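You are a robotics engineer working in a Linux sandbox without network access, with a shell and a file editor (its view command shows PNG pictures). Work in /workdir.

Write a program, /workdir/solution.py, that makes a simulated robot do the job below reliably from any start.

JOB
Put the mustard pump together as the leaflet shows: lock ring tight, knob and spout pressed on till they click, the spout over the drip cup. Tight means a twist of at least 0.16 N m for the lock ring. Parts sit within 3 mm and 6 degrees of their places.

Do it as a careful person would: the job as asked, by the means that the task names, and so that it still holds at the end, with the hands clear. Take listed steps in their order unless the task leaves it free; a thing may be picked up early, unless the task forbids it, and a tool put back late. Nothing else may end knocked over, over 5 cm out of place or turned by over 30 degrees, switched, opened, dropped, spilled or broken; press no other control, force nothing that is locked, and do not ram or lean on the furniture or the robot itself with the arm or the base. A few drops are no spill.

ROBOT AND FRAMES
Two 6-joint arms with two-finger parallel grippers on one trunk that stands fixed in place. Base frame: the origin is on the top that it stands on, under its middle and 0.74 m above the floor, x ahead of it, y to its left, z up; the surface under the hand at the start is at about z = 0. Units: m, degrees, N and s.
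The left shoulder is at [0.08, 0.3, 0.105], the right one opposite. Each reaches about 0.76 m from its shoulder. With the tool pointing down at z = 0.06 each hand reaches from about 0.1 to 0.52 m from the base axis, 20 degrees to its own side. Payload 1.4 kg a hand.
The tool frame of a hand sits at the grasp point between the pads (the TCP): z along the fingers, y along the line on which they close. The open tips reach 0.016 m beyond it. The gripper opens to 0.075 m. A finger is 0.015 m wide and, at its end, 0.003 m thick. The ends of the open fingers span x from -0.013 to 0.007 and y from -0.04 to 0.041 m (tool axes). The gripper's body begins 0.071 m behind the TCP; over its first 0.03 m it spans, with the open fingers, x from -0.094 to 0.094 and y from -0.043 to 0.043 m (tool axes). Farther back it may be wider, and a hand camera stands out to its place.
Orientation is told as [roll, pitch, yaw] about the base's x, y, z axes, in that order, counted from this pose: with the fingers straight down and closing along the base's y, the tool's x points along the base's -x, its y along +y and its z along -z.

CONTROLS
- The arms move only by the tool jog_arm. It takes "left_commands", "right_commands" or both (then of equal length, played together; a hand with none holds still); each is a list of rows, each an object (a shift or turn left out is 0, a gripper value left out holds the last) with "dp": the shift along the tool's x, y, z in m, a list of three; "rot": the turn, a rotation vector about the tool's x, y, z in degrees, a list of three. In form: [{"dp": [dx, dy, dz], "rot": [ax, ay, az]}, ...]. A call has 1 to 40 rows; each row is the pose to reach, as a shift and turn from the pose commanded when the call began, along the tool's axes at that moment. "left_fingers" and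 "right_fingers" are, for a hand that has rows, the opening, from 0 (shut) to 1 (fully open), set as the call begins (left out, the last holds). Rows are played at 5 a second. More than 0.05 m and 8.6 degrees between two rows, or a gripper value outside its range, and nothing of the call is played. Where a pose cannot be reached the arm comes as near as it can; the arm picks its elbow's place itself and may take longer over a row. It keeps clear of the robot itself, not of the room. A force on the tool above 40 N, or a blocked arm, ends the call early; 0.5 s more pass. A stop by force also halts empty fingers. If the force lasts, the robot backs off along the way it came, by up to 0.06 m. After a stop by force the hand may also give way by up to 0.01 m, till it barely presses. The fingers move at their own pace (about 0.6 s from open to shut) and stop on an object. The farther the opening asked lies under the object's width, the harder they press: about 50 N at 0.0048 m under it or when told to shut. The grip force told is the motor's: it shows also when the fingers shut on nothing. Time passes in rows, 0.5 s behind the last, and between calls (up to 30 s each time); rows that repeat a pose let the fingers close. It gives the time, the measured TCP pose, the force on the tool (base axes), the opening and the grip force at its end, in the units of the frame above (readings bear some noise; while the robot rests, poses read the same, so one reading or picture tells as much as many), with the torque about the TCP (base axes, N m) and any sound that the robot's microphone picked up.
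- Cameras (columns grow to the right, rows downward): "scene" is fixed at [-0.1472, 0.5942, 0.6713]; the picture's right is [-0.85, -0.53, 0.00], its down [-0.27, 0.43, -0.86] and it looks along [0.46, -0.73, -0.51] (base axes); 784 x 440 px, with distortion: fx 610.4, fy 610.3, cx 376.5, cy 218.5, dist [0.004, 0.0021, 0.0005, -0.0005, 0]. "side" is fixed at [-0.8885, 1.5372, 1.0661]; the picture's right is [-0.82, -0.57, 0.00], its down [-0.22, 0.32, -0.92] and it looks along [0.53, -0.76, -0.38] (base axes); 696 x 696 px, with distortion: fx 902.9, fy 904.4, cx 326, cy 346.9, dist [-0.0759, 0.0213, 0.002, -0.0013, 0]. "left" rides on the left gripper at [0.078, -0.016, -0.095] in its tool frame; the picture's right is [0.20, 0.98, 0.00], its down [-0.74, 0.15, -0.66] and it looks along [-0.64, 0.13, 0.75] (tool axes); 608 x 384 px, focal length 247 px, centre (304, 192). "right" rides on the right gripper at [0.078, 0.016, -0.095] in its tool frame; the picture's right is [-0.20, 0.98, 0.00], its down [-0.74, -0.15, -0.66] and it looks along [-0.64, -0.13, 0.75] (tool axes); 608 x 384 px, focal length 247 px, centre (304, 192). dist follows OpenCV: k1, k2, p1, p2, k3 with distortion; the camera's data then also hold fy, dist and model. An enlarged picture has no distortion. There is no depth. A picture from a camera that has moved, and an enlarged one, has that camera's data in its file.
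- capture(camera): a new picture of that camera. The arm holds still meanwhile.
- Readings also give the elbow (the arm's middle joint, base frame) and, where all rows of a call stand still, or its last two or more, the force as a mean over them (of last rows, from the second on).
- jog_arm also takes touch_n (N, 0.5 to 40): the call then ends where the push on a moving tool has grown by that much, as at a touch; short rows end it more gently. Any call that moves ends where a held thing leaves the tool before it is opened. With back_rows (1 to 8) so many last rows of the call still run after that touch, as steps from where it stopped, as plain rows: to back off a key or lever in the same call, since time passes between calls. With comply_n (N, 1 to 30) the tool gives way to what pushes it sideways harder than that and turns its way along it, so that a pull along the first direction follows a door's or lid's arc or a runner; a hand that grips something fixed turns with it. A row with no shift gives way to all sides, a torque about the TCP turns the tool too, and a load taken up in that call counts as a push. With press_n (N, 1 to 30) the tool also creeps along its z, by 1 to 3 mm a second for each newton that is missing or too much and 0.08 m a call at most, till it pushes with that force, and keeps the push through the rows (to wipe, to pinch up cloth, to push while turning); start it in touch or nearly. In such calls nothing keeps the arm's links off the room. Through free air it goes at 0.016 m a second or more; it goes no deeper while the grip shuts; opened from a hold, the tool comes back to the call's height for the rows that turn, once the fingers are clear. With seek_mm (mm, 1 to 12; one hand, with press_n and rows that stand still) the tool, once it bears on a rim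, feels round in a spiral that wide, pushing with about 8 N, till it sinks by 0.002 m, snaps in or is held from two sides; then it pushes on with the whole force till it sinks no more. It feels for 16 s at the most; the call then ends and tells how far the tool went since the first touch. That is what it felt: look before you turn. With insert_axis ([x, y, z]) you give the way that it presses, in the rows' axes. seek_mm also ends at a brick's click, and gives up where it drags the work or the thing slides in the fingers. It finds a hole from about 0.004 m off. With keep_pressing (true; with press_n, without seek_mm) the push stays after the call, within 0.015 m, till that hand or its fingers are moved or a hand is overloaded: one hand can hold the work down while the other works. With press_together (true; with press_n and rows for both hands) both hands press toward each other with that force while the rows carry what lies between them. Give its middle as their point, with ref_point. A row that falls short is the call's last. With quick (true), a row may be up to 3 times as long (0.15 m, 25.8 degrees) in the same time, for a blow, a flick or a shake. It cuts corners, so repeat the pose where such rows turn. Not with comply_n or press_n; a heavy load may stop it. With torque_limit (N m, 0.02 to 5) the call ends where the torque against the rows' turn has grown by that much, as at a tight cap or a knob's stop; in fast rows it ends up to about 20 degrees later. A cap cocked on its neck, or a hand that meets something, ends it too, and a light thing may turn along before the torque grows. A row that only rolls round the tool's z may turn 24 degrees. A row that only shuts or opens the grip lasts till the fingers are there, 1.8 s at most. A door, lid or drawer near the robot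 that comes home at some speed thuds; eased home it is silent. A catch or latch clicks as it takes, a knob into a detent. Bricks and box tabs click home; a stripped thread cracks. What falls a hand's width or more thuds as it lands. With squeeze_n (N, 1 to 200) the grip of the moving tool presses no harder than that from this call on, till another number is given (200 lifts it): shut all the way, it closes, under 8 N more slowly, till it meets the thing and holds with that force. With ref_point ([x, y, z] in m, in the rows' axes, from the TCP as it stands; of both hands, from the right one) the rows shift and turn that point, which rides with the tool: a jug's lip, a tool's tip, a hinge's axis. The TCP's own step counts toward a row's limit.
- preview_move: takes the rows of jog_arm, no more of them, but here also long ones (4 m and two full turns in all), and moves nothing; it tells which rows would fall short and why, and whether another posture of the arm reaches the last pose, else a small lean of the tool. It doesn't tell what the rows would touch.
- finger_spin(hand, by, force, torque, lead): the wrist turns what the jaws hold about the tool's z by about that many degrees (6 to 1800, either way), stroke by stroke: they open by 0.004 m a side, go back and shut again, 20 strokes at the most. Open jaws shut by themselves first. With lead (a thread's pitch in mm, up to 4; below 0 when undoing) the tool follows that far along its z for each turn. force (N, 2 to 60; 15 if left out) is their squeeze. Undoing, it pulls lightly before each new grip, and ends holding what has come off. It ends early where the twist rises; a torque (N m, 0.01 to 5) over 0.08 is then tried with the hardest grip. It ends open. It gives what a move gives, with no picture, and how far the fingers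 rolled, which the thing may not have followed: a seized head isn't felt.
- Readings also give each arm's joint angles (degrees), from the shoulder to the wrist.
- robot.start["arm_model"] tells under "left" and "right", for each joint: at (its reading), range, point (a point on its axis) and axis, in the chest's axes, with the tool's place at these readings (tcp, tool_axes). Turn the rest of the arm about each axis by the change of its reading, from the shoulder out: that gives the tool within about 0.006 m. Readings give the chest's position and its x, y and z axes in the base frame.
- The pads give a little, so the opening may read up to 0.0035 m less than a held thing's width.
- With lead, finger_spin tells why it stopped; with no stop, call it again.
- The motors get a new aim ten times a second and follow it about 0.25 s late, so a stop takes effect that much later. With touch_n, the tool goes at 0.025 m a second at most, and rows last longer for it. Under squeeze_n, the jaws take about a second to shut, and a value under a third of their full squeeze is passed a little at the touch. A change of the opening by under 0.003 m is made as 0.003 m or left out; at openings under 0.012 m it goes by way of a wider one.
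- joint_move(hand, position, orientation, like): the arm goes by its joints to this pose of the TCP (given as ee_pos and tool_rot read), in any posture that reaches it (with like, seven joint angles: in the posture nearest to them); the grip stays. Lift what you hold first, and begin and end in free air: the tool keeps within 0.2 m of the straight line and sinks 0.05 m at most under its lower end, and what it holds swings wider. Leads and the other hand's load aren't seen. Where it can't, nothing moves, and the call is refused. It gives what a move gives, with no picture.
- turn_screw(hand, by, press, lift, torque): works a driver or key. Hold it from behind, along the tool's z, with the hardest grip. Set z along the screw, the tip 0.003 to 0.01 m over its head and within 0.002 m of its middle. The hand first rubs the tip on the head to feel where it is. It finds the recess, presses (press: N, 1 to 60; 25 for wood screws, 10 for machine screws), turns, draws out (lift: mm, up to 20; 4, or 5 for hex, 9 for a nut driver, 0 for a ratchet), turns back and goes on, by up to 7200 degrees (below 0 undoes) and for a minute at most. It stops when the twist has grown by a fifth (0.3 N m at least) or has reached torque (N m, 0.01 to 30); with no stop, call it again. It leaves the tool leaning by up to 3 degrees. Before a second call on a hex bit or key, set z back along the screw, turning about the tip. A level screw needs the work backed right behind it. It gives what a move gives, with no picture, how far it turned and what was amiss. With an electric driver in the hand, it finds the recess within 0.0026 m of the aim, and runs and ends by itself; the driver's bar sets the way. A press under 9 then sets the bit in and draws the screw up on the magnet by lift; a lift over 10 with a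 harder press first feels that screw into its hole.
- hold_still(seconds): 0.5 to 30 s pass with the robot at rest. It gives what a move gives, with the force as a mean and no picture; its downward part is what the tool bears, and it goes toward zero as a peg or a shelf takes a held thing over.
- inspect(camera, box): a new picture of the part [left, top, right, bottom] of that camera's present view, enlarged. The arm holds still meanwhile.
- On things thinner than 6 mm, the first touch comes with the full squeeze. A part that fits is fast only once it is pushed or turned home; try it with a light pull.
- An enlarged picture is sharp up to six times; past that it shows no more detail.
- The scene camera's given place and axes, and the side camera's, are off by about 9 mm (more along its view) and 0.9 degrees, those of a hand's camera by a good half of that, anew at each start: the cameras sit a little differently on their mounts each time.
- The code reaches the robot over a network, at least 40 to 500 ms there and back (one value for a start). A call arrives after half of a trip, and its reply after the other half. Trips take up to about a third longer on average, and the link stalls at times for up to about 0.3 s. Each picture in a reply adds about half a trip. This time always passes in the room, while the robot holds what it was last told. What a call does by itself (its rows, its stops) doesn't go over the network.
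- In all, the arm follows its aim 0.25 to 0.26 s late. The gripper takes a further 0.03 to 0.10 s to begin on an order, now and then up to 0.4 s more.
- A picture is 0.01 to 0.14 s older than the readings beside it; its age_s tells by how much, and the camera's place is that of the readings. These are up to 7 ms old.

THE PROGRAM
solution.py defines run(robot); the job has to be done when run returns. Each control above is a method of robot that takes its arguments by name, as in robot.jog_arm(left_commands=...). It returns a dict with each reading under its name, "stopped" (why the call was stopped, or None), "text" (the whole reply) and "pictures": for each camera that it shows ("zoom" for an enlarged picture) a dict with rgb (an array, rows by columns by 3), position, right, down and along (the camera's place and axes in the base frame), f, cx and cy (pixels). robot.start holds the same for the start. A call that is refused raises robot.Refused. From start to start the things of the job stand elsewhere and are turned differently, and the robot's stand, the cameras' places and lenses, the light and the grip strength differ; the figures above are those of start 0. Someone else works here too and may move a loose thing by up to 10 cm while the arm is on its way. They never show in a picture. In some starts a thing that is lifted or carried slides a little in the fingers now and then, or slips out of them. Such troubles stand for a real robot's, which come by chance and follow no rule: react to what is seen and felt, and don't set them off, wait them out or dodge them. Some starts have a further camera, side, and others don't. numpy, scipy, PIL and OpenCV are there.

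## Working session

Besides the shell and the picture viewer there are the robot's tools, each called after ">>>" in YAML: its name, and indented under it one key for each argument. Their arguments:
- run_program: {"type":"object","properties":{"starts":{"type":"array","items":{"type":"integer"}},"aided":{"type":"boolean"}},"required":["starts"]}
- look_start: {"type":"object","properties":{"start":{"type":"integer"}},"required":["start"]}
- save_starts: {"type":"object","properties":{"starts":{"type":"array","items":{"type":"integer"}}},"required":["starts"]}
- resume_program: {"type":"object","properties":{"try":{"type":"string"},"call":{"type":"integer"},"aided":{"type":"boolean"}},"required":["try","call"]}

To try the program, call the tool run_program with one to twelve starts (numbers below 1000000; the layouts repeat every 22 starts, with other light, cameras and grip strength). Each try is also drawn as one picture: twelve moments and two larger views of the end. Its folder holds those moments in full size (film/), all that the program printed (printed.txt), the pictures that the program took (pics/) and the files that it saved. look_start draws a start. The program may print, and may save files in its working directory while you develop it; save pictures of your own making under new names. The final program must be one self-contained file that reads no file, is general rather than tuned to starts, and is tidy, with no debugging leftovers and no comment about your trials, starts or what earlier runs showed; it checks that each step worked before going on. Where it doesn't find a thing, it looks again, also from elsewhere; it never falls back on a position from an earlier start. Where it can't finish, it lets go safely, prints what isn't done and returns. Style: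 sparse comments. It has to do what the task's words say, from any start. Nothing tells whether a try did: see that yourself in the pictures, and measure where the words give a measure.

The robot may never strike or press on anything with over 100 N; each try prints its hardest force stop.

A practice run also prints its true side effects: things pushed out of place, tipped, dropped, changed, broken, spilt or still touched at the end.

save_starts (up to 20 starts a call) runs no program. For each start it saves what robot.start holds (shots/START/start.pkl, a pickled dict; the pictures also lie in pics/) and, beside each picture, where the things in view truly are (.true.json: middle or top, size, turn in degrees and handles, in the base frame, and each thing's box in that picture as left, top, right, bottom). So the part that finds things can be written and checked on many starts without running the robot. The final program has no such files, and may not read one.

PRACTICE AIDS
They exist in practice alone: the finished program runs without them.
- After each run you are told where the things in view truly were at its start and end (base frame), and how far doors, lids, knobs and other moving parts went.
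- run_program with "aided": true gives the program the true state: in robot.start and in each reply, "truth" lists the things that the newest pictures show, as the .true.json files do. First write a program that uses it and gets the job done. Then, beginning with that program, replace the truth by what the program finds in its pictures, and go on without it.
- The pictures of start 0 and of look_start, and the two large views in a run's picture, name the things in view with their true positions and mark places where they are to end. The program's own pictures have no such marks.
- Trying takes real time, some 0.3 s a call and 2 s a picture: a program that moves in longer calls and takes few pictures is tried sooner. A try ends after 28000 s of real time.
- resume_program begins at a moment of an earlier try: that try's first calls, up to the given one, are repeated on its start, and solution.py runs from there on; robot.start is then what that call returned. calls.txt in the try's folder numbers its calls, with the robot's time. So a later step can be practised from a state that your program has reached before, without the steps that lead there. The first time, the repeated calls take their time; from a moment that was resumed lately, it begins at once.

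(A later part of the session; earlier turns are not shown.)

View /workdir/runs/066_start290/film.png

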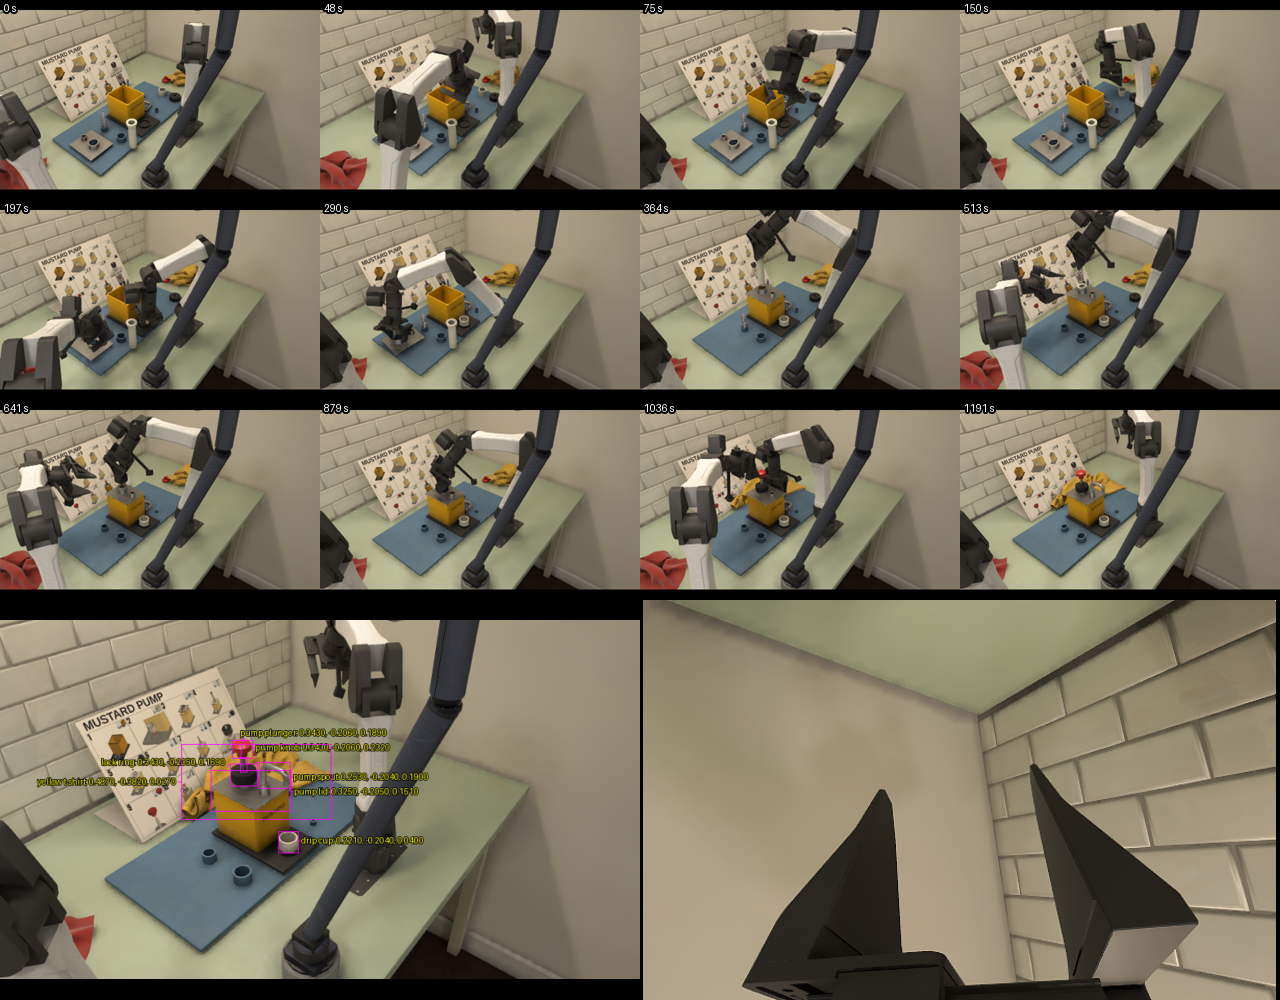

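```bash
cd /workdir && cat src/h_room.py
```

```text
# ---------------------------------------------------------------- the room

def grid(xs, ys, z):
    return np.array([(x, y, z) for x in xs for y in ys], float)


WORKTOP = grid(np.linspace(-0.27, 0.18, 12), np.linspace(-0.42, 0.42, 22), 0.03)
LANDMARKS = np.vstack([grid((-0.15, 0.15), np.linspace(-0.3, 0.3, 7), 0.02), grid((-0.07, 0, 0.07), (-0.06, 0, 0.06), 0.15),
                       grid((-0.15, -0.07, 0.08), (-0.07, 0.07), 0.03)])


def correlation(marks, values):
    """Of each row of marks with the values."""
    share = marks.mean(1)
    return marks @ (values - values.mean()) / len(values) / np.sqrt(share * (1 - share) * values.var() + 1e-5)


def doubt_of(part, T, mm, deg, axes=np.eye(4), pivot=None):
    """A covariance for a part at T, less the turns that leave a round part as it is."""
    cov, A = spread(mm, deg, inv(axes) @ T, part.shape.centre if pivot is None else pivot), np.eye(6)
    for k in () if part in (LID, SPRING, SPOUT) else (3, 4, 5) if part is BALL else (5,):
        A[:, k] = np.r_[np.cross(np.eye(3)[k - 3], part.shape.centre), 0, 0, 0]
    return A @ cov @ A.T + 1e-10 * np.eye(6)


class Room:
    """The robot, what it knows of its surroundings, and its ways of looking."""

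    def __init__(self, robot):
        self.robot, self.belief, self.rng = robot, Belief(), np.random.default_rng(1)
        self.arms, self.mounts, self.lenses, self.greys = [], {}, {}, {}
        self.heard, self.wary, self.leaflet, self.cloths = "", True, (LEAFLET_ANYWHERE, LEAFLET_AT), []
        self.read(robot.start)
        self.arms = [Arm(self, hand) for hand in SIDE]
        for arm in self.arms:
            pic = self.lenses[arm.camera] = Picture(robot.start["pictures"][arm.hand])
            self.mounts[arm.camera] = inv(read_tool(robot.start, arm.hand)) @ pic.T
            self.belief.put(arm.camera, arm.hand, pic.T, spread((3.5, 3.5, 5.5), 0.35))
        pic = self.lenses["scene"] = Picture(robot.start["pictures"]["scene"])
        self.belief.put("scene", None, pic.T, spread((6, 6, 12), 0.6))
        self.belief.put("board", None, shift([0.35, -0.05, 0]), spread((50, 150, 0.3), (0.03, 0.03, 1.5)))
        self.belief.put("well", "board", shift([0.35, -0.05, 0.012]), spread((6, 6, 0.1), (0.03, 0.03, 3.5)))

    def read(self, reply):
        for hand in SIDE:
            self.belief.set_joints(hand, inverse(hand, read_tool(reply, hand))[0])
        for arm in self.arms:
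            arm.gap = reply[arm.hand + "_finger_gap"]
        self.last, self.heard = reply, self.heard + str(reply.get("heard", ""))
        return reply

    def clicked(self):
        return "snap" in self.heard or "click" in self.heard

    def pose(self, name):
        return self.belief.pose(name)

    def shape(self, name):
        return {"board": BOARD, "well": WELL}.get(name) or name.shape

    def hang(self, part, parent, T, mm, deg, axes=np.eye(4)):
        """Sets where a part is and on what, with the doubt along the given axes."""
        self.belief.put(part, parent, T, doubt_of(part, T, mm, deg, axes))

    def forget(self, part):
        self.belief.frames.pop(part, None)

    def loosen(self, part, mm, deg, axes=np.eye(4)):
        self.belief.renew(part, doubt_of(part, self.pose(part), mm, deg, axes), 1.0)

    def loosen_well(self, mm=2.0, deg=1.5):
        self.belief.renew("well", spread((mm, mm, 0), (0, 0, deg)), 1.0)

    def solids(self, *without):
        """The board, the well and the parts whose places are known."""
        return [(self.shape(name), self.pose(name)) for name in ["board", "well"] + PARTS
                if name in self.belief and name not in without]

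    def things(self, *without):
        """Everything that an arm has to keep clear of."""
        B = self.pose("board")
        round_board = [(s, B @ T) for s, T in [self.leaflet] + self.cloths] + [(s, B) for s in [WALL] + OUTSKIRTS]
        return FIXTURES + round_board + self.solids(*without) + [(UNSEARCHED, np.eye(4))] * self.wary

    def screens(self, *without):
        """What may hide a thing from a camera."""
        return [(BOARD_HOLDERS if s is BOARD else s, T) for s, T in self.solids(*without)] + FIXTURES[1:]

    def picture(self, camera, points=None):
        """A new picture, enlarged round the points if there are any."""
        name, lens = camera.split()[0], self.lenses[camera]
        if points is None:
            data = self.robot.capture(camera=name)["pictures"][name]
        else:
            lens.T = self.pose(camera)
            u = lens.project(points)[0].clip(0, lens.size)
            half = np.minimum(np.maximum(np.ptp(u, axis=0) / lens.size, 1 / 6).max(), 1) * lens.size / 2
            middle = ((u.min(0) + u.max(0)) / 2).clip(half, lens.size - half)
            box = np.r_[middle - half, middle + half].round().astype(int).tolist()
            data = self.robot.inspect(camera=name, box=box)["pictures"]["zoom"]
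        pic = Picture(data)
        pic.camera = camera
        for arm in self.arms:
            if arm.camera == camera:
                self.belief.set_joints(name, inverse(name, pic.told @ inv(self.mounts[camera]))[0])
                pic.blockers = self.blockers(arm, arm.gap)
        pic.T, pic.grey = self.pose(camera), self.greys.get(camera, pic.grey)
        pic.on_board = inv(self.pose("board")) @ pic.T
        pic.blockers += [(s, inv(pic.T) @ T) for arm in self.arms if arm.camera != camera for s, T in arm.solids()]
        return pic

    def blockers(self, arm, gap):
        B = inv(arm.carried(arm.camera))
        return [(FINGERS[side], B @ shift([0, side * gap / 2, 0])) for side in (1, -1)] + [(PALM, B)]

    def observe(self, pic, name, least=0.45, searches=1, without=(), hint=None):
        """Fits a thing in a picture and, if it is really seen there, takes that in. Gives the fit.

        hint is a rough pose of the thing before the camera, from which to search."""
        pic.T = self.pose(pic.camera)
        cov, start = self.belief.doubt(pic.camera, name), None
        if hint is not None:
            start = pic.T @ hint, np.linalg.inv(np.linalg.inv(cov) + np.linalg.inv(spread(10, 2, pivot=inv(hint)[:3, 3] / 2)))
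        attempt = lambda cov, searches: fit_pose(self.shape(name), self.pose(name), [pic], cov, self.screens(name, *without),
                                                 start, searches, (0.3 + 0.5 * (name == "board")) * MM)
        fit = attempt(cov, searches)
        if fit.score < 0.55 and fit.count > 60 and hint is None:
            wider = attempt(9 * cov, 2)
            if wider.score > max(fit.score + 0.15, 0.6) and wider.count > 0.8 * fit.count:
                self.belief.widen(pic.camera, name, 2.5)
                fit = wider
        fit.good = fit.score > least and fit.count > 20
        if fit.good:
            self.belief.absorb(pic.camera, name, inv(pic.T) @ fit.T, 0.25 * ramp(fit.score, 0.25, 0.65) ** 2 * fit.info)
            pic.T = self.pose(pic.camera)
        return fit

    def sight_fingers(self, arm):
        """Finds how the camera sits on the hand, from the open fingers."""
        pic = self.picture(arm.camera, apply(arm.tool(), np.array([[0, 0.06, -0.03], [0, -0.06, -0.03], [0, 0, 0.04]])))
        pic.blockers = []
        fit = fit_pose(OPEN_FINGERS, arm.tool(), [pic], self.belief.doubt(arm.camera, arm.hand))
        if fit.score > 0.6:
            self.belief.absorb(arm.camera, arm.hand, inv(pic.T) @ fit.T, fit.info)
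        return fit.score > 0.6

    def spot_board(self, pic):
        """The board's rough pose before a camera: where it and the jar cover the picture's blue and yellow."""
        u = self.rng.uniform(0, 1, (2500, 2)) * pic.size
        u = u[pic.sees(pic.ground(u, 0.05))]
        F, rays = pic.colour(pic.rgb_at(u, 1)), pic.rays(u).astype(np.float32)
        blue, yellow = ramp(F[:, 2] - F[:, 1], 0, 0.55), likeness(F, "yellow")
        T0, root = inv(pic.T) @ self.pose("board"), np.linalg.cholesky(self.belief.doubt(pic.camera, "board"))
        best, tried, scores = np.zeros(6), np.zeros((0, 6)), np.zeros(0)
        scatter = 1.3 * np.eye(6)
        for count in (900, 400, 300, 300, 200, 200):
            z = best + self.rng.normal(size=(count, 6)) @ scatter.T
            B = inv(T0 @ twist(z @ root.T)).astype(np.float32)
            eye, d = B[:, :3, 3:], B[:, :3, :3] @ rays.T + 1e-9
            lo, hi = ((np.float32(corner)[:, None] * MM - eye) / d for corner in ((-65, -55, 24), (65, 55, 142)))
            jar = np.minimum(lo, hi).max(1) < np.maximum(lo, hi).min(1)
            X = np.abs(eye[:, :2] + d[:, :2] * (0.012 - eye[:, 2:]) / np.minimum(d[:, 2:], -1e-3))
            board = (X[:, 0] < 0.15) & (X[:, 1] < 0.3) & ~jar
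            score = correlation(board, blue) + 0.5 * correlation(jar, yellow) - 0.003 * (z * z).sum(1)
            tried, scores = np.vstack([tried, z]), np.r_[scores, score]
            top = tried[np.argsort(-scores)[:20]]
            best, scatter = top[:5].mean(0), 1.2 * np.linalg.cholesky(np.cov(top.T) + 1e-6 * np.eye(6))
        return T0 @ twist(root @ best)

    def balance(self, pic, board):
        """Sets a picture's grey from the board's colour."""
        X = apply(board, grid(np.linspace(-0.14, 0.14, 15), np.linspace(-0.29, 0.29, 30), 0.012))
        X = X[pic.sees(X, [(WELL, board @ shift([0, 0, 0.012]))])]
        if len(X) > 40:
            pic.grey = pic.grey + np.median(pic.colour(pic.rgb_at(pic.project(X)[0])), axis=0) - BOARD_COLOUR

    def register(self, pic):
        """Sets a picture right by the well and the board. Tells whether either was seen."""
        pic.T = self.pose(pic.camera)
        unsure = np.trace(self.belief.doubt("board", pic.camera)[3:, 3:]) > (1.2 * DEG) ** 2 or not self.greys
        board = self.spot_board(pic) if unsure else inv(pic.T) @ self.pose("board")
        self.balance(pic, pic.T @ board)
        seen = False
        for name in ("well", "board", "well"):
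            hint = board @ inv(self.pose("board")) @ self.pose(name) if unsure and not seen else None
            seen |= self.observe(pic, name, 0.5 if unsure else 0.42, 2, hint=hint).good
        if seen:
            self.balance(pic, self.pose("board"))
            self.greys[pic.camera] = pic.grey
        pic.on_board = inv(self.pose("board")) @ pic.T
        return seen

    def placed(self, pics):
        """Brings earlier pictures up to date with the board's place."""
        for pic in pics:
            pic.T = self.pose("board") @ pic.on_board
        return pics

    def fit_leaflet(self, pics):
        B = self.pose("board")
        fit = fit_pose(CARD, B @ LEAFLET_AT, self.placed(pics), spread((7, 30, 0.7), (0.05, 0.1, 1.5), LEAFLET_AT),
                       self.screens("board"), searches=3, slack=2 * MM)
        if fit.score > 0.6:
            self.leaflet = LEAFLET, inv(B) @ fit.T

    def high_views(self, arm, cells, count=250):
        """Random postures well above the table: joint angles, and how well each shows each cell."""
        q = self.rng.uniform(np.array([-70, -40, 45, 35, 45, -112]) * DEG, np.array([80, 45, 125, 84, 135, 112]) * DEG,
                             (40 * count, 6))
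        C = arm.tool(q) @ arm.carried(arm.camera)
        Y = apply(inv(C), cells[:: len(cells) // 20 + 1])
        ahead = ((np.abs(Y[..., 0]) < Y[..., 2]) & (np.abs(Y[..., 1] / Y[..., 2] + 0.35) < 0.4)).mean(1)
        low = moved(arm.tool(q), hand_balls(arm.hand, OPENING, False))
        height = (low[..., 2] - low[..., 3]).min(1)
        keep = np.flatnonzero((ahead > 0.3) & (height > 0.19) & (height < 0.32))[:2 * count]
        keep = keep[arm.room_left(q[keep], self.things() + [arm.other.cloud()], OPENING) > 0.035][:count]
        lens, worth = self.lenses[arm.camera], []
        lens.blockers = self.blockers(arm, OPENING)
        for lens.T in C[keep]:
            ray = lens.T[:3, 3] - cells
            worth.append(lens.sees(cells, self.solids("board")) * (unit(ray)[:, 2] * 0.35 / length(ray).clip(0.3)) ** 2)
        return q[keep], C[keep, :3, 3], np.array(worth)

    def survey(self, arm, cells, count, pics):
        """Takes pictures from above that add the most to what the pictures so far show of the cells."""
        q, eyes, worth = self.high_views(arm, cells)
        if not len(q):
            return
        rays = unit(eyes[:, None] - cells)
        for _ in range(count):
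            known = np.zeros(worth.shape)
            for pic in pics:
                alike = ramp((rays * unit(pic.T[:3, 3] - cells)).sum(-1), 0.5, 1)
                known += pic.sees(cells, self.solids("board")) * (0.3 + alike)
            gain = (worth * np.exp(-known)).sum(1)
            k = (gain * (1 - 0.05 * np.abs(q - arm.q).max(1))).argmax()
            worth[np.abs(q - q[k]).max(1) < 20 * DEG] = 0
            try:
                arm.travel(q[k], OPENING)
            except NoWay:
                continue
            pic = self.picture(arm.camera)
            if self.register(pic):
                pics.append(pic)
            else:
                self.belief.renew(arm.hand, np.diag(JOINT_OFFSETS ** 2) / 4, 1.0)

    def post(self, arm, points, avoid=(), beside=(), without=(), height=(10, 60), distance=(0.2, 0.33), n=5000):
        """Brings an arm to where its camera sees the points well, and across the views from beside."""
        middle, draw, things = points.mean(0), self.rng.uniform, self.things() + [arm.other.cloud(), *avoid]
        free = lambda q: q[arm.room_left(q, things, OPENING) > 0.028]
        q = free(arm.q[None])
        for farther, aslant in ((1, 0), (1.5, 0), (1.3, 15 * DEG)):
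            if len(q) < 150:
                rays = turn(EZ, draw(0, 2 * np.pi, n)) @ turn(EY, np.pi / 2 + draw(*height, n) * DEG) @ turn(EZ, draw(0, 2 * np.pi, n))
                C = (shift(middle) @ rays @ shift(-np.outer(draw(*distance, n) * farther, EZ))
                     @ turn(EY, draw(-2, 2, n) * aslant) @ turn(EX, draw(-1, 1, n) * aslant - 15 * DEG))
                more, margin = arm.solve(C @ inv(arm.carried(arm.camera)))
                q = np.vstack([q, free(more[margin > 5 * DEG][:600])])[:150]
        lens, screens, worth = self.lenses[arm.camera], self.screens(*without) + arm.other.solids() + list(avoid), []
        lens.blockers = self.blockers(arm, OPENING)
        for lens.T in arm.tool(q) @ arm.carried(arm.camera):
            ray = lens.T[:3, 3] - middle
            across = [length(np.cross(unit(ray[:2]).tolist() + [0], unit((eye - middle) * [1, 1, 0]))) for eye in beside]
            worth.append(lens.sees(points, screens).mean() * (0.5 + 0.5 * min(across, default=1)) - 0.5 * length(ray))
        for k in np.argsort(0.06 * np.abs(q - arm.q).max(1) - worth - 0.06 * (q == arm.q).all(1))[:3]:
            try:
                return arm.travel(q[k], OPENING)
            except NoWay:
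                pass

    def around(self, name, T=None, margin=0.012):
        """The corners of a box round a thing."""
        shape = self.shape(name)
        lo, hi = shape.lo - margin, shape.hi + margin
        corners = np.vstack([grid((lo[0], hi[0]), (lo[1], hi[1]), z) for z in (lo[2], hi[2])])
        return apply(self.pose(name) if T is None else T, corners)

    def calibrate(self):
        """Raises the arms, finds the board and takes the first pictures of it."""
        for arm in self.arms:
            up = arm.solve(raised(arm.tool(), 0.07))[0].clip(LIMITS[0], LIMITS[1] - 3 * DEG)
            arm.follow(arm.rows([up, np.r_[up[0], RAISED[1:]], np.r_[REST[0], RAISED[1:]], REST]), fingers=OPENING)
        scene = self.overview()
        pics = [scene] if self.register(scene) else []
        for arm in self.arms:
            self.sight_fingers(arm)
            self.survey(arm, apply(self.pose("board"), LANDMARKS), 1, pics)
            self.survey(arm, apply(self.pose("board"), WORKTOP), 4, pics)
            self.sight_fingers(arm)
            arm.park()
        self.fit_leaflet(pics)
        return pics

    def look_round(self, cells, pics, arms):
        """Adds pictures of the cells from the arms that are near them."""
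        for arm in arms:
            if (SIDE[arm.hand] * cells[:, 1]).max() > -0.1:
                self.survey(arm, cells, 3, self.placed(pics))
            arm.park()
        scene = self.overview()
        return pics + [scene] if self.register(scene) else pics

    def overview(self):
        return self.picture("scene", apply(self.pose("scene"), np.array([[-1, -1, 0.1], [1, 1, 0.1]])))
```

```bash
cd /workdir && cat src/i_find.py
```

```text
# ---------------------------------------------------------------- finding the parts

CELL = 3 * MM
REGION = np.array([[-0.33, -0.49, 0], [0.23, 0.43, 0.15]])
LOOKS = ["white", "black", "steel", "red", "yellow"]
TILTS_AT_REST = {BALL: (0,), SPRING: (0, 90), LID: (0, 6), KNOB: (0, 15, 65, 180), RING: (0, 18, 90, 180),
                 BARREL: (0, 87, 180), CUP: (0, 15, 90, 180), PLUNGER: (0, 45, 95), SPOUT: (0, -95, 95, -112, 112, -80, 80)}
LEVEL = {0, 65, 87, 90, 95, -95, 180}
LEDGES = [grid(np.linspace(-0.145, -0.075, 6), np.linspace(-0.064, 0.064, 9), 0.012),
          grid(np.linspace(-0.06, 0.06, 9), np.linspace(-0.05, 0.05, 8), 0.134)]
NEIGHBOURHOOD = grid(np.linspace(-0.12, 0.12, 9), np.linspace(-0.12, 0.12, 9), 0.03)
HOLDERS = {BALL: BALL_STAND + 23 * EZ, SPRING: SPRING_HOLDER + 12 * EZ}


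def looks(pic, screens, behind):
    """For each pixel, how much it looks like each stuff and, last, whether it counts."""
    w, h = pic.size
    u = np.stack(np.meshgrid(np.arange(1.5, w, 4), np.arange(1.5, h, 4)), -1)
    X = pic.ground(u.reshape(-1, 2), 0.013)
    shown, pale = (cv2.resize(m.reshape(u.shape[:2]).astype(np.float32), None, fx=4, fy=4)[:h, :w]
                   for m in (pic.sees(X, screens), X[:, 0] > behind))
    F = pic.colour(cv2.GaussianBlur(pic.levels[0], (0, 0), 0.8))
    L, a, b = np.moveaxis(F, -1, 0)
    table = ramp(-a - b, 0.09, 0.145) * ramp(L, -1.0, -0.7)
    grey, dark = (1 - table) * ramp(b - a, 0.38, 0.26) * ramp(a - b, 0.3, 0.15), ramp(L, -0.55, -0.85)
    usual = pic.colour(cv2.medianBlur(pic.data["rgb"], 31).astype(np.float32))
    odd = np.min([length((F - c) * [1, 2.5, 2.5]) for c in (usual, BOARD_COLOUR, TABLE_COLOUR)], axis=0)
    mirror = ramp(odd, 0.1, 0.25) * ramp(a - b, 0.3, 0.15)
    paper = pale * (1 - dark)
    maps = [grey * ramp(L, -0.9, -0.6) * (1 - paper), np.maximum(grey, ramp(L, -0.95, -1.3) * (a < 0.2)) * dark,
            np.maximum(grey, 0.9 * mirror) * (1 - 0.6 * paper), likeness(F, "red"), likeness(F, "yellow"), 1 + 0 * L]
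    weight = cv2.erode(shown, np.ones((3, 3))) * (1 - 0.6 * paper * grey)
    return (np.stack(maps, -1) * weight[..., None]).astype(np.float32)


class Volume:
    """For each small cube of a region, the share of the pictures that show each stuff there."""

    def __init__(self, pics, lo, hi, screens, behind):
        self.lo, self.size = lo, ((hi - lo) / CELL).astype(int)
        nx, ny, nz = self.size
        sums = np.zeros((nz, ny, nx, len(LOOKS) + 1), np.float32)
        for pic in pics:
            maps = looks(pic, screens, behind)
            P = np.array([[pic.f, 0, pic.c[0]], [0, pic.f, pic.c[1]], [0, 0, 1]]) @ (inv(pic.T) @ pose(CELL * np.eye(3), lo))[:3]
            depth = (P[2, 0] * np.arange(nx) + P[2, 1] * np.arange(ny)[:, None]).astype(np.float32)
            for k in range(nz):
                H = np.c_[P[:, :2], P[:, 2] * k + P[:, 3]]
                layer = cv2.warpPerspective(maps, H, (nx, ny), flags=cv2.INTER_LINEAR | cv2.WARP_INVERSE_MAP)
                sums[k] += layer * (depth > 0.06 - H[2, 2])[..., None]
        self.views = sums[..., -1].T
        self.share = np.ascontiguousarray((sums[..., :-1] / (sums[..., -1:] + 0.25)).T)

    def at(self, X, stuff):
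        i = np.rint((X - self.lo) / CELL).astype(np.int32)
        inside = ((i >= 0) & (i < self.size)).all(-1)
        return self.share[stuff, i[..., 0] * inside, i[..., 1] * inside, i[..., 2] * inside] * inside

    def match(self, part, tilt, Ts):
        """How well a part at each pose fills its stuff and leaves free air round it."""
        X, stuff, expected = template(part, tilt)
        share, count = self.at(apply(Ts, X), stuff), len(X) - len(expected)
        return share[:, :count].mean(1) * (1 - ramp(share[:, count:], expected + 0.15, 0.9).mean(1)) ** 1.5

    def clear(self, shape, T):
        """Takes out what a known thing accounts for."""
        i = np.argwhere(self.share.max(0) > 0.2)
        X = apply(inv(T), self.lo + CELL * i)
        near = ((X > shape.lo - 0.005) & (X < shape.hi + 0.005)).all(1)
        i = i[near][shape.distance(X[near], False) < (2 if shape is BOARD else 5) * MM].T
        self.share[:, i[0], i[1], i[2]] = 0

    def leads(self, part):
        """The spots where most of a part's stuff is seen that nothing accounts for."""
        seen = ramp(self.share[template(part, 0)[1][0], :, :, 1:9], 0.7, 0.95) * (self.views[:, :, 1:9] > 1.5)
        mass = gaussian_filter(seen.mean(2), 6, mode="constant")
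        i = np.argwhere((mass == maximum_filter(mass, 31)) & (mass > 0.01))
        return np.c_[self.lo[:2] + CELL * i, np.full(len(i), 0.02)][np.argsort(-mass[i[:, 0], i[:, 1]])]

    def cloths(self):
        """Balls that fill what is red or yellow and stands on the table."""
        coloured = (self.share[3:].max(0) > 0.7) & (self.views > 1.5)
        X = self.lo + CELL * (np.argwhere(np.logical_and.accumulate(coloured[::5, ::5, 2::4], axis=2)) * [5, 5, 4] + [0, 0, 2])
        return np.c_[X, np.full(len(X), 0.006)]


def rest(part, tilt):
    """A part lying at a tilt, centred over the origin with its lowest point at zero."""
    T = turn(EX, tilt * DEG) @ shift(-part.shape.centre)
    return raised(T, -moved(T, part.balls)[:, 2].min())


@cache
def template(part, tilt, count=80):
    """Points just inside a part and then just outside it, the stuff nearest to each, and the share
    of the views from above in which those outside are seen against the part."""
    shape, T = part.shape, rest(part, tilt)
    X = np.random.default_rng(0).uniform(shape.lo - 0.011, shape.hi + 0.011, (8000, 3))
    X = X[(np.abs(shape.distance(X, False) - 8 * MM) < 3 * MM) & (apply(T, X)[:, 2] > 0)]
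    views = (turn(EZ, np.arange(10) * 2.4) @ turn(EY, np.linspace(15, 55, 10) * DEG))[:, :3, 2] @ T[:3, :3]
    expected = np.mean([shape.hides(X - 0.2 * v, 9 * v, MM) for v in views], axis=0)
    X, expected = X[expected < 0.35][:count], expected[expected < 0.35][:count]
    stuffs, d = zip(*shape.distances(X, False))
    stuff, d = np.array([LOOKS.index(s) for s in stuffs])[np.argmin(d, 0)], np.min(d, 0)
    outward = unit(np.transpose([shape.distance(X + 1e-5 * e, False) - d for e in np.eye(3)]) * 1e5)
    return np.vstack([X - outward * (d[:, None] + 3 * MM), X]), np.r_[stuff, stuff], expected


def apart(part, A, B):
    """How far a part is moved between poses, not counting turns that leave it as it is."""
    X = part.shape.centre + np.diag(part.shape.hi - part.shape.centre) * [not part.round, not part.round, part is not BALL]
    return length(apply(A, np.vstack([X, 2 * part.shape.centre - X])) - apply(B, np.vstack([X, 2 * part.shape.centre - X]))).max(-1)


def doubt_at_rest(part, tilt, T, mm, deg):
    flat = tilt in LEVEL
    return doubt_of(part, T, (mm, mm, mm * (0.3 if flat else 1)), (0.1 * deg, 0.1 * deg, deg) if flat else deg)


class Finder:
    def __init__(self, room):
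        self.room = room

    def guesses(self, volume, part, floors):
        """The tilts and poses at which a part matches the volume best."""
        step, found = 1 + (part is LID), []
        xy = grid(*(volume.lo[k] + CELL * np.arange(0, volume.size[k], step) for k in (0, 1)), 0)
        for floor in floors:
            k = int((floor - volume.lo[2]) / CELL)
            low = volume.share[template(part, 0)[1].min(), :, :, k + 1:k + 6].max(2)
            near = xy[maximum_filter(low, 7 + 16 * (part in (PLUNGER, SPOUT, KNOB, BARREL)))[::step, ::step].ravel() > 0.5]
            for tilt in TILTS_AT_REST[part]:
                X, stuff, expected = template(part, tilt)
                for yaw in [0] if part.round and tilt % 180 == 0 else np.arange(0, 360, 12):
                    T, places = raised(turn(EZ, yaw * DEG) @ rest(part, tilt), floor), near
                    for k in (slice(0, 4), slice(4, 16)):
                        places = places[volume.at(places[:, None] + apply(T, X[k]), stuff[k]).mean(1) > 0.35]
                    score = volume.match(part, tilt, shift(places) @ T) - 0.04 * (tilt != 0)
                    found += [(score[k], tilt, shift(places[k]) @ T) for k in np.argsort(-score)[:15]]
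        kept = []
        for score, tilt, T in sorted(found, key=lambda f: -f[0])[:2500]:
            same = np.array([K for t, K in kept if t == tilt]).reshape(-1, 4, 4)
            close = length((same - T) @ np.r_[part.shape.centre, 1]) < 0.04
            if len(same) < 8 and close.sum() < 1 + 2 * (part is PLUNGER and tilt > 0) and (apart(part, same, T) > 0.02).all():
                kept.append((tilt, T))
        return kept + [(tilt, about(apply(T, part.shape.centre[None])[0], turn(EZ, np.pi)) @ T) for tilt, T in kept
                       if part is LID or part is BARREL and tilt % 180 or 0 < tilt < 30]

    def rate(self, volume, part, tilt, Ts):
        """The match, less what speaks against a pose: floating, sinking in, standing over the board's edge, or an odd tilt."""
        supports = [(TABLE, np.eye(4))] + self.room.solids(part)
        gap = clearance(supports, moved(Ts, part.balls), 0.02)
        odd = 0.05 * (tilt != 0 and part is not SPOUT) + 0.1 * (lean(Ts) > 135 * DEG) * (part is not KNOB)
        centre = (inv(self.room.pose("board")) @ Ts)[:, :3] @ np.r_[part.shape.centre, 1]
        overhang = (np.abs(centre[:, :2]) - [0.145, 0.295]).max(1) * (tilt % 180 == 0) * (centre[:, 2] > part.shape.centre[2] + 0.006)
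        return volume.match(part, tilt, Ts) - 0.3 * ramp(np.abs(gap), 2 * MM, 0.015) - 0.2 * ramp(overhang, 0, 0.005) - odd

    def refine(self, volume, part, tilt, T):
        for size in (1, 1, 0.6, 0.3):
            root = np.linalg.cholesky(doubt_at_rest(part, tilt, T, 2.5 * size, 6 * size))
            Ts = T @ twist(np.vstack([np.zeros(6), self.room.rng.normal(size=(100, 6)) @ root.T]))
            best = Ts[np.argsort(-self.rate(volume, part, tilt, Ts))[:6]]
            T = best[0] @ twist(untwist(inv(best[0]) @ best).mean(0))
        return self.rate(volume, part, tilt, T[None])[0], tilt, T

    def confirm(self, part, tilt, T, pics):
        """Fits a part's outline in the pictures that show it best."""
        screens, X = self.room.screens(part), apply(T, part.balls[::-3, :3])
        worth = [pic.sees(X, screens).mean() ** 2 * (pic.f / length(pic.T[:3, 3] - X[0])) ** 0.5 for pic in pics]
        best = [pics[k] for k in np.argsort(worth)[::-1][:5] if worth[k] > 0]
        return fit_pose(part.shape, T, best, doubt_at_rest(part, tilt, T, 2.5, 5), screens, slack=1.2 * MM)

    def candidates(self, volume, part, pics):
        """Rated fits of a part, the best first."""
        if part in HOLDERS:
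            T = self.room.pose("board") @ shift(HOLDERS[part] * MM)
            fit = max((self.confirm(part, 0, T @ spin, pics) for spin in SPINS[::9]), key=Fit.merit)
            if fit.merit() > 0.4 and volume.at(apply(fit.T, template(part, 0)[0][:80]), template(part, 0)[1][0]).mean() > 0.4:
                return [(1 + fit.merit(), 0, fit)]
        guesses = sorted((self.refine(volume, part, *guess) for guess in self.guesses(volume, part, (0, 0.012))), key=lambda g: -g[0])
        fits = [(tilt, self.confirm(part, tilt, T, pics)) for score, tilt, T in guesses[:12] if score > guesses[0][0] - 0.25]
        rated = [(self.rate(volume, part, tilt, fit.T[None])[0] + fit.merit(), tilt, fit) for tilt, fit in fits]
        return sorted(rated, key=lambda c: -c[0])

    def volume(self, pics, lo, hi):
        room, (leaflet, at) = self.room, self.room.leaflet
        B = room.pose("board")
        volume = Volume(room.placed(pics), lo, hi, room.screens("board"), (B @ at)[0, 3])
        for shape, T in room.solids() + [(leaflet, B @ at @ shift([0.004, 0, 0]))]:
            volume.clear(shape, T)
        return volume

    def accept(self, part, tilt, fit):
        self.room.belief.put(part, "board", fit.T, doubt_at_rest(part, tilt, fit.T, 2, 3))

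    def close_ups(self, part, points):
        """Enlarged pictures of the points from up to three sides."""
        room, pics = self.room, []
        near = room.arms[int(points[:, 1].mean() < 0)]
        for arm in [near] * 3 + [near.other] * 3:
            if len(pics) < 3:
                room.post(arm, points, beside=[pic.T[:3, 3] for pic in pics], without=[part], height=(35, 80))
                wide = room.picture(arm.camera)
                if wide.sees(points).mean() > 0.5 and room.register(wide):
                    pics.append(room.picture(arm.camera, points))
                else:
                    arm.park()
        return room.placed(pics)

    def look_on_well(self, part):
        """Tries a part's outline all over the well's foot and the lid, where its colour doesn't tell it apart."""
        room = self.room
        for ledge in LEDGES:
            spots, screens, fits = apply(room.pose("well"), ledge), room.screens(part), []
            pics = self.close_ups(part, spots + 0.02 * EZ * (np.arange(len(spots)) % 3)[:, None])
            for tilt in set(TILTS_AT_REST[part]) & LEVEL:
                Ts = np.vstack(shift(spots)[:, None] @ SPINS[::36 if part.round and tilt % 180 == 0 else 2]) @ rest(part, tilt)
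                for T in Ts[clearance(room.solids(part), moved(raised(Ts, 0.007), part.balls)) > -0.005]:
                    fits.append((tilt, fit_pose(part.shape, T, pics[:1], doubt_at_rest(part, tilt, T, 5, 6), screens, searches=1)))
            fits = [(tilt, self.confirm(part, tilt, fit.T, pics)) for tilt, fit in sorted(fits, key=lambda f: -f[1].merit())[:30]]
            if fits and max(fit.merit() for tilt, fit in fits) > 0.5:
                return self.accept(part, *max(fits, key=lambda f: f[1].merit()))

    def look_closer(self, part, spot):
        """Looks for a part round a spot. Tells whether it is there."""
        room, size = self.room, max(part.shape.radius, 0.05)
        pics = self.close_ups(part, spot + np.vstack([grid((-size, size), (-size, size), z) for z in (-0.02, max(spot[2], 0.04))]))
        reach = np.array([size + 0.045, size + 0.045, 0])
        found = self.candidates(self.volume(pics, spot * [1, 1, 0] - reach, spot * [1, 1, 0] + reach + 0.15 * EZ), part, pics)
        if len(pics) > 1 and found and found[0][0] > 0.95:
            self.accept(part, *found[0][1:])
        return part in room.belief

    def find(self, parts, pics):
        """Finds parts in the pictures, and looks closer where they leave a doubt."""
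        room, doubts = self.room, {}
        volume = self.volume(pics, *(REGION + room.pose("board")[:3, 3] * [1, 1, 0]))
        for part in sorted(parts, key=list(TILTS_AT_REST).index):
            (score, tilt, fit), *others = self.candidates(volume, part, pics) or [(0, 0, None)]
            if score > 0.95:
                self.accept(part, tilt, fit)
                volume.clear(part.shape, fit.T)
            if score < 1.15 or len(parts) == 1 or any(s > score - 0.06 and apart(part, f.T, fit.T) > 6 * MM for s, t, f in others):
                doubts[part] = score, tilt, fit
        balls = moved(inv(room.pose("board")), volume.cloths())
        if KNOB in room.belief and not room.cloths and (np.abs(balls[:, 1]) > 0.36).any():
            room.cloths = [(Cloud(balls[np.abs(balls[:, 1]) > 0.36]), np.eye(4))]
        for part, (score, tilt, fit) in doubts.items():
            room.forget(part)
            spots = list(apply(fit.T, part.shape.centre[None]) if score > 0.85 else []) + list(volume.leads(part)[:3])
            if not any(self.look_closer(part, spot) for spot in spots) and score > 1.15:
                self.accept(part, tilt, fit)

    def search(self, parts, pics=()):
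        """Finds parts: in the pictures given or round their last place, and then everywhere from new sides."""
        room, pics = self.room, list(pics)
        near = [room.pose(part)[:3, 3] * [1, 1, 0] + NEIGHBOURHOOD for part in parts if part in room.belief]
        room.wary = True
        for part in parts:
            room.forget(part)
        for cells in ([None] if pics else near) + [apply(room.pose("board"), WORKTOP)] * 2:
            if cells is not None:
                pics = room.look_round(cells, pics, room.arms)
            self.find([part for part in parts if part not in room.belief], pics)
            if all(part in room.belief for part in parts):
                break
        if len(parts) == 1 and parts[0] not in room.belief:
            self.look_on_well(parts[0])
        room.wary = False
        if not all(part in room.belief for part in parts):
            raise Lost("not found: " + ", ".join(part.name for part in parts if part not in room.belief))

    def find_well(self):
        """Finds the well, with what is on it, after it was moved."""
        room = self.room
        pics = room.look_round(room.pose("well")[:3, 3] + NEIGHBOURHOOD, [], [arm for arm in room.arms if not arm.held])
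        offsets = room.rng.uniform(-1, 1, (6000, 6)) * [0.11, 0.11, 0, 0, 0, 0.5]
        jar = np.vstack([grid(np.linspace(-0.06, 0.06, 4), np.linspace(-0.05, 0.05, 4), z) for z in (0.03, 0.07, 0.12)])
        Ts = room.pose("well") @ twist(offsets)
        yellow = sum(likeness(pic.colour(pic.rgb_at(pic.project(apply(Ts, jar))[0], 1)), "yellow").mean(1)
                     for pic in room.placed(pics))
        fit = max((fit_pose(WELL, T, pics, spread((8, 8, 0.3), (0.1, 0.1, 8)), FIXTURES[1:], slack=MM)
                   for T in Ts[np.argsort(-yellow)[:12]]), key=Fit.merit)
        if fit.merit() < 0.4:
            raise Lost("not found: well")
        room.belief.put("well", "board", fit.T, spread((2, 2, 0.1), (0.03, 0.03, 1.5)))
```

```bash
cd /workdir && cat src/j_plan.py
```

```text
# ---------------------------------------------------------------- choosing grips

SPINS = turn(EZ, np.arange(0, 360, 10) * DEG)
TILTS = turn(EY, np.arange(-180, 180, 7.5) * DEG)
DETOUR, TOUCH = 2.5, 1.5 * MM
SPOTS = np.vstack([grid(np.linspace(-0.11, 0.11, 7), np.linspace(-0.26, 0.26, 15), 0.012),
                   grid((-0.19, -0.23), np.linspace(-0.24, 0.24, 13), 0)])


@cache
def grips(part, hold):
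    """The tool's poses in the part's frame, by kind and spin, and what each costs."""
    kinds = np.vstack([TILTS @ DOWN @ shift(-pad) for pad in hold.pads])
    G = hold.frame @ SPINS @ kinds[:, None]
    tried, itself = (G[:, :1] if part.round else G).reshape(-1, 4, 4), [(part.shape, np.eye(4))]
    free = clearance(itself, moved(tried, hand_balls("left", hold.width + 4 * MM)), 0.001) > 0
    for back in (0.015, 0.03, APPROACH):
        free[free] = clearance(itself, moved(drawn_back(tried[free], back), hand_balls("left", hold.open)), 0.003) > 0.002
    price = hold.price + 0.4 * (np.arange(len(kinds)) // len(TILTS))
    cost = np.where(free.reshape(len(kinds), -1), price[:, None], np.inf) * np.ones(len(SPINS))
    useful = np.isfinite(cost).any(1)
    return G[useful].reshape(-1, 4, 4), cost[useful].ravel()


def strain(arm, ways, leeway=0.0):
    """Joint angles for rows of tool poses, and how awkward each row is: infinite if it is out of reach."""
    q, margin = arm.solve(ways)
    first, margin = q[..., 0, :], margin.min(-1)
    cost = (2 * ramp(margin, 12 * DEG, 3 * DEG) + 0.8 * np.abs(first[..., 4] - np.pi / 2) + 0.3 * np.abs(first[..., 5])
            + ramp(first[..., 0], 25 * DEG, 75 * DEG))
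    return q, np.where(margin > (0 if leeway else 4 * DEG), cost, np.inf)


def effort(arm, ways, gap, things, least, leeway=0.0):
    """The cost of each row of tool poses: infinite unless all can be taken. Only the first may be tight.

    It costs more where the jar hides the place from the hand's camera, or is close to the back of the hand."""
    (q, cost), least = strain(arm, ways, leeway), least - leeway
    ok, room = np.flatnonzero(np.isfinite(cost)), np.full(len(ways), np.inf)
    for k in range(ways.shape[1]):
        for some in np.array_split(ok, len(ok) // 400 + 1) if len(ok) else ():
            room[some] = np.minimum(room[some], arm.room_left(q[some, k], things, gap, fine=True) - (k > 0) * 0.0015)
        ok = ok[room[ok] > least]
    near = inv(arm.room.pose("well")) @ ways[ok]
    for k in range(3):
        cost[ok] += WELL.hides(near[:, 0, :3, 3], (near[:, k] @ arm.carried(arm.camera))[:, :3, 3])
    back = finger_balls(gap)[np.tile(FINGER_POINTS[:, 2] < -0.04, 2)]
    if len(ok):
        cost[ok] += 2 * ramp(clearance([(WELL, np.eye(4))], moved(near[:, 0], back), 0.012), 0.012, 0)
    return np.where(room > least, cost + 1.5 * ramp(room, 0.007, 0), np.inf)


def cheapest(options):
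    return min(options, key=lambda option: option[0], default=(np.inf,))


class Planner:
    """Chooses grips. leeway is how much tighter than usual a grip may be."""

    def __init__(self, room):
        self.room, self.leeway, self.known, self.tried, self.failures = room, 0.0, {}, [], Counter()

    def goal(self, part):
        """Where a part belongs, going by the thing that takes it."""
        seat = self.room.pose("well") @ part.seat
        if part.base == "well":
            return seat
        mouth = part.seat[None, :3, 3] + part.entry * EZ
        offset = apply(self.room.pose(part.base) @ inv(part.base.seat), mouth) - apply(self.room.pose("well"), mouth)
        return shift(offset[0]) @ seat

    def some_best(self, cost, count):
        """The cheapest entry and a few other cheap ones."""
        noise = self.room.rng.normal(size=(count, len(cost))) * np.linspace(0, 0.8, count)[:, None]
        return [k for k in np.unique((cost + noise).argmin(1)) if np.isfinite(cost[k])] if len(cost) else []

    def picking(self, arm, part, hold, tools, leeway=0.0):
        """The cost of taking or leaving a part at each tool pose. The fingertips may touch what it lies on."""
        things = [(s, raised(T, -TOUCH * (s is TABLE or s is BOARD))) for s, T in self.room.things(part)]
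        ways = np.stack([tools, drawn_back(tools, APPROACH / 2), drawn_back(tools, APPROACH), raised(tools, 0.035)], 1)
        return effort(arm, ways, hold.open, things, -0.0005, self.leeway + leeway)

    def placing(self, arm, part, hold, G, leeway=0.0):
        """The cost of setting the part in with each grip, and the height at which to let go."""
        tools, things = self.goal(part) @ G, self.room.things(part)
        cost, drops = np.full(len(G), np.inf), np.zeros(len(G))
        for drop in part.drops if hold.final else ():
            k = np.flatnonzero(np.isinf(cost))
            low = raised(tools[k], drop)
            ways = np.stack([low, drawn_back(low, APPROACH / 2), drawn_back(low, APPROACH),
                             raised(tools[k], max(part.entry, drop) + 0.015)], 1)
            cost[k], drops[k] = effort(arm, ways, hold.loose, things, 0.001, leeway) + 30 * (drop - part.drops[0]), drop
            k = k[np.isfinite(cost[k])]
            cost[k[clearance(things, moved(raised(tools[k], drop), finger_balls(hold.width)), 0.002) < 0.001 - leeway]] = np.inf
        if part in SNAPS:
            cost += 1.5 * ramp(softness(arm.hand, arm.solve(tools)[0]), 5 * MM, 12 * MM)
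        return cost + 1.5 * np.arccos(-tools[:, 2, 2].clip(-1, 1)), drops

    def final_grips(self, arm, part, hold):
        """The cost of setting the part in with each of a hold's grips."""
        if (arm, hold) not in self.known:
            G, price = grips(part, hold)
            cost, ok = np.full(len(G), np.inf), np.isfinite(price)
            cost[ok] = self.placing(arm, part, hold, G[ok])[0]
            self.known[arm, hold] = np.repeat(cost.reshape(-1, len(SPINS)).min(1), len(SPINS)) if part.round else cost
        return self.known[arm, hold]

    def stroke(self, part):
        """The arm, the first grip and the angle of the longest clockwise turn round a seated part."""
        hold, options = part.holds[0], []
        G, price = grips(part, hold)
        tools = self.goal(part) @ G
        ways = np.stack([tools, raised(tools, part.drops[0]), drawn_back(tools, APPROACH / 2)], 1)
        for arm in self.room.arms:
            cost = (effort(arm, ways, hold.loose, self.room.things(part), 0.002) + price).reshape(-1, len(SPINS))
            for count in range(4, 18):
                runs = np.mean([np.roll(cost, k, 1) for k in range(count + 1)], axis=0)
                options.append((2 * runs.min() - count, arm, G[runs.argmin()], count * 10 * DEG))
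        if np.isinf(cheapest(options)[0]):
            raise Failed("no room to turn the " + part.name)
        return cheapest(options)[1:]

    def handover(self, arm, part, hold, G, n=2500):
        """The cost of passing a part to the other hand, the part's pose for that, and the other's hold and grip."""
        taker, rng, pairs, options = arm.other, self.room.rng, [], []
        giver = [solid for back in (0, 0.025, APPROACH) for solid in arm.solids(drawn_back(G, back), hold.loose)]
        for other in part.holds:
            H, price = grips(part, other)
            cost = price + self.final_grips(taker, part, other)
            for back in (0, 0.025, APPROACH):
                ok = np.flatnonzero(np.isfinite(cost))
                gap = clearance(giver, moved(drawn_back(H[ok], back), hand_balls(taker.hand, other.open)), 0.03)
                cost[ok] += np.where(gap > 0.007, ramp(gap, 0.03, 0.007) * (1 + (back == 0)), np.inf)
            pairs += [(cost[k], other, H[k]) for k in self.some_best(cost, n // 300)]
        tools = (shift(rng.uniform((0.16, -0.16, 0.13), (0.42, 0.16, 0.36), (n, 3))) @ turn(EZ, rng.uniform(-np.pi, np.pi, n))
                 @ turn(EY, np.arccos(rng.uniform(-0.4, 1, n))) @ DOWN @ turn(EZ, rng.uniform(-np.pi, np.pi, n)))
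        way = lambda T: np.stack([T, drawn_back(T, APPROACH)], 1)
        tools, things = tools[np.isfinite(strain(arm, way(tools))[1])], self.room.things(part)
        q, giving = strain(arm, way(tools))
        giving[arm.room_left(q[:, 0], things, load=moved(inv(G), part.balls)) < 0.025] = np.inf
        for cost, other, H in pairs:
            p, taking = strain(taker, way(tools @ inv(G) @ H))
            total = cost + 0.6 * (giving + taking) + 3 * tools[:, 2, 3]
            for k in np.argsort(total)[:8]:
                if (np.isfinite(total[k]) and taker.room_left(p[k], things, other.open).min() > 0.025
                        and taker.room_left(p[k, 1:], [arm.cloud(q[k, 0], hold.width)], other.open)[0] > 0.02):
                    options.append((total[k] - 1.5, tools[k] @ inv(G), other, H))
                    break
        return self.handover(arm, part, hold, G, 4 * n) if pairs and not options and n < 10000 else cheapest(options)

    def free_places(self, part, posture):
        """Free poses of a part round the board, given its posture over the origin."""
        room = self.room
        wide = np.vstack([moved(posture, part.balls) + [x, y, 4 * MM, 0] for x in (-0.012, 0.012) for y in (-0.012, 0.012)])
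        steady = (SPOTS[:, 2] == 0) | (np.abs(SPOTS[:, :2]) < np.array([0.15, 0.3]) - 0.7 * part.shape.radius).all(1)
        T = room.pose("board") @ shift(room.rng.choice(SPOTS[steady], 500)) @ turn(EZ, room.rng.uniform(0, 7, 500))
        return T[clearance(room.things(part), moved(T, wide), 0.003, hollow=False) > 0.002][:150] @ posture

    def resting_places(self, part):
        """Free poses in which to put a part down, and the cost of fitting it from each."""
        if part not in self.known:
            room, places, costs = self.room, [], []
            for tilt in part.rests:
                T = self.free_places(part, rest(part, tilt))
                best = np.full(len(T), np.inf)
                for arm in room.arms:
                    for hold in part.holds:
                        G, price = grips(part, hold)
                        price = price + self.final_grips(arm, part, hold)
                        G, price = G[np.isfinite(price)], price[np.isfinite(price)]
                        ok = clearance([(TABLE, np.eye(4))], moved(rest(part, tilt) @ G, hand_balls(arm.hand, hold.open))) > -TOUCH
                        if ok.any() and len(T):
                            tools = T[:, None] @ G[ok]
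                            k = np.argsort(price[ok] + strain(arm, tools[:, :, None])[1], axis=1)[:, :4]
                            cost = self.picking(arm, part, hold, tools[np.arange(len(T))[:, None], k].reshape(-1, 4, 4))
                            best = np.minimum(best, (cost.reshape(k.shape) + price[ok][k]).min(1))
                places.append(T)
                costs.append(best + (part.round and tilt != 0))
            self.known[part] = np.vstack(places), np.concatenate(costs)
        return self.known[part]

    def putting_down(self, arm, part, hold, G, at_worst=np.inf):
        """The cost of putting a part down and fitting it from there, and its pose there."""
        T, cost = self.resting_places(part)
        cost = np.minimum(cost, at_worst)
        ok = np.flatnonzero(np.isfinite(cost))
        cost[ok] += 0.6 * self.picking(arm, part, hold, T[ok] @ G)
        return cheapest(zip(cost, T))

    def onward(self, arm, part, hold, G, leeway=0.0):
        """The cheapest way on with a part in a hand: its cost, the step's name and its arguments."""
        spins = SPINS if part.round else SPINS[:1]
        cost, drops = self.placing(arm, part, hold, spins @ G, leeway)
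        options = [(cost.min() + 1.5 * self.failures["place"] ** 2, "place", spins[cost.argmin()], drops[cost.argmin()])]
        if options[0][0] > 7:
            for name, (cost, *how) in (("hand_over", self.handover(arm, part, hold, G) if part is not LID else (np.inf,)),
                                       ("put_down", self.putting_down(arm, part, hold, G))):
                options.append((cost + DETOUR + 1.5 * self.failures[name] ** 2, name, *how))
        return cheapest(options)

    def first_grip(self, part):
        """The cost of fitting a part, and the arm, hold and grip with which to pick it up."""
        options, picks, self.known, self.failures = [], [], {}, Counter()
        for arm in self.room.arms:
            for hold in part.holds:
                G, cost = grips(part, hold)
                tools, cost = self.room.pose(part) @ G, cost.copy()
                cost[tools[:, 2, 2] > 0.1] = np.inf
                for T in self.tried:
                    cost += 1.5 * ramp(np.abs(tools - T)[:, :3] @ [0.5, 0.5, 0.5, 30] @ np.ones(3), 1.2, 0)
                ok = np.isfinite(cost)
                cost[ok] += self.picking(arm, part, hold, tools[ok])
                if np.isfinite(cost).any():
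                    total = cost + self.final_grips(arm, part, hold)
                    options.append((total.min(), arm, hold, G[total.argmin()]))
                    picks += [(cost[k], arm, hold, G[k]) for k in self.some_best(cost, 5)]
        for cost, arm, hold, G in sorted(picks, key=lambda pick: pick[0])[:10]:
            if cost + DETOUR + 3 < cheapest(options)[0]:
                options.append((cost + self.onward(arm, part, hold, G)[0], arm, hold, G))
        return cheapest(options)
```

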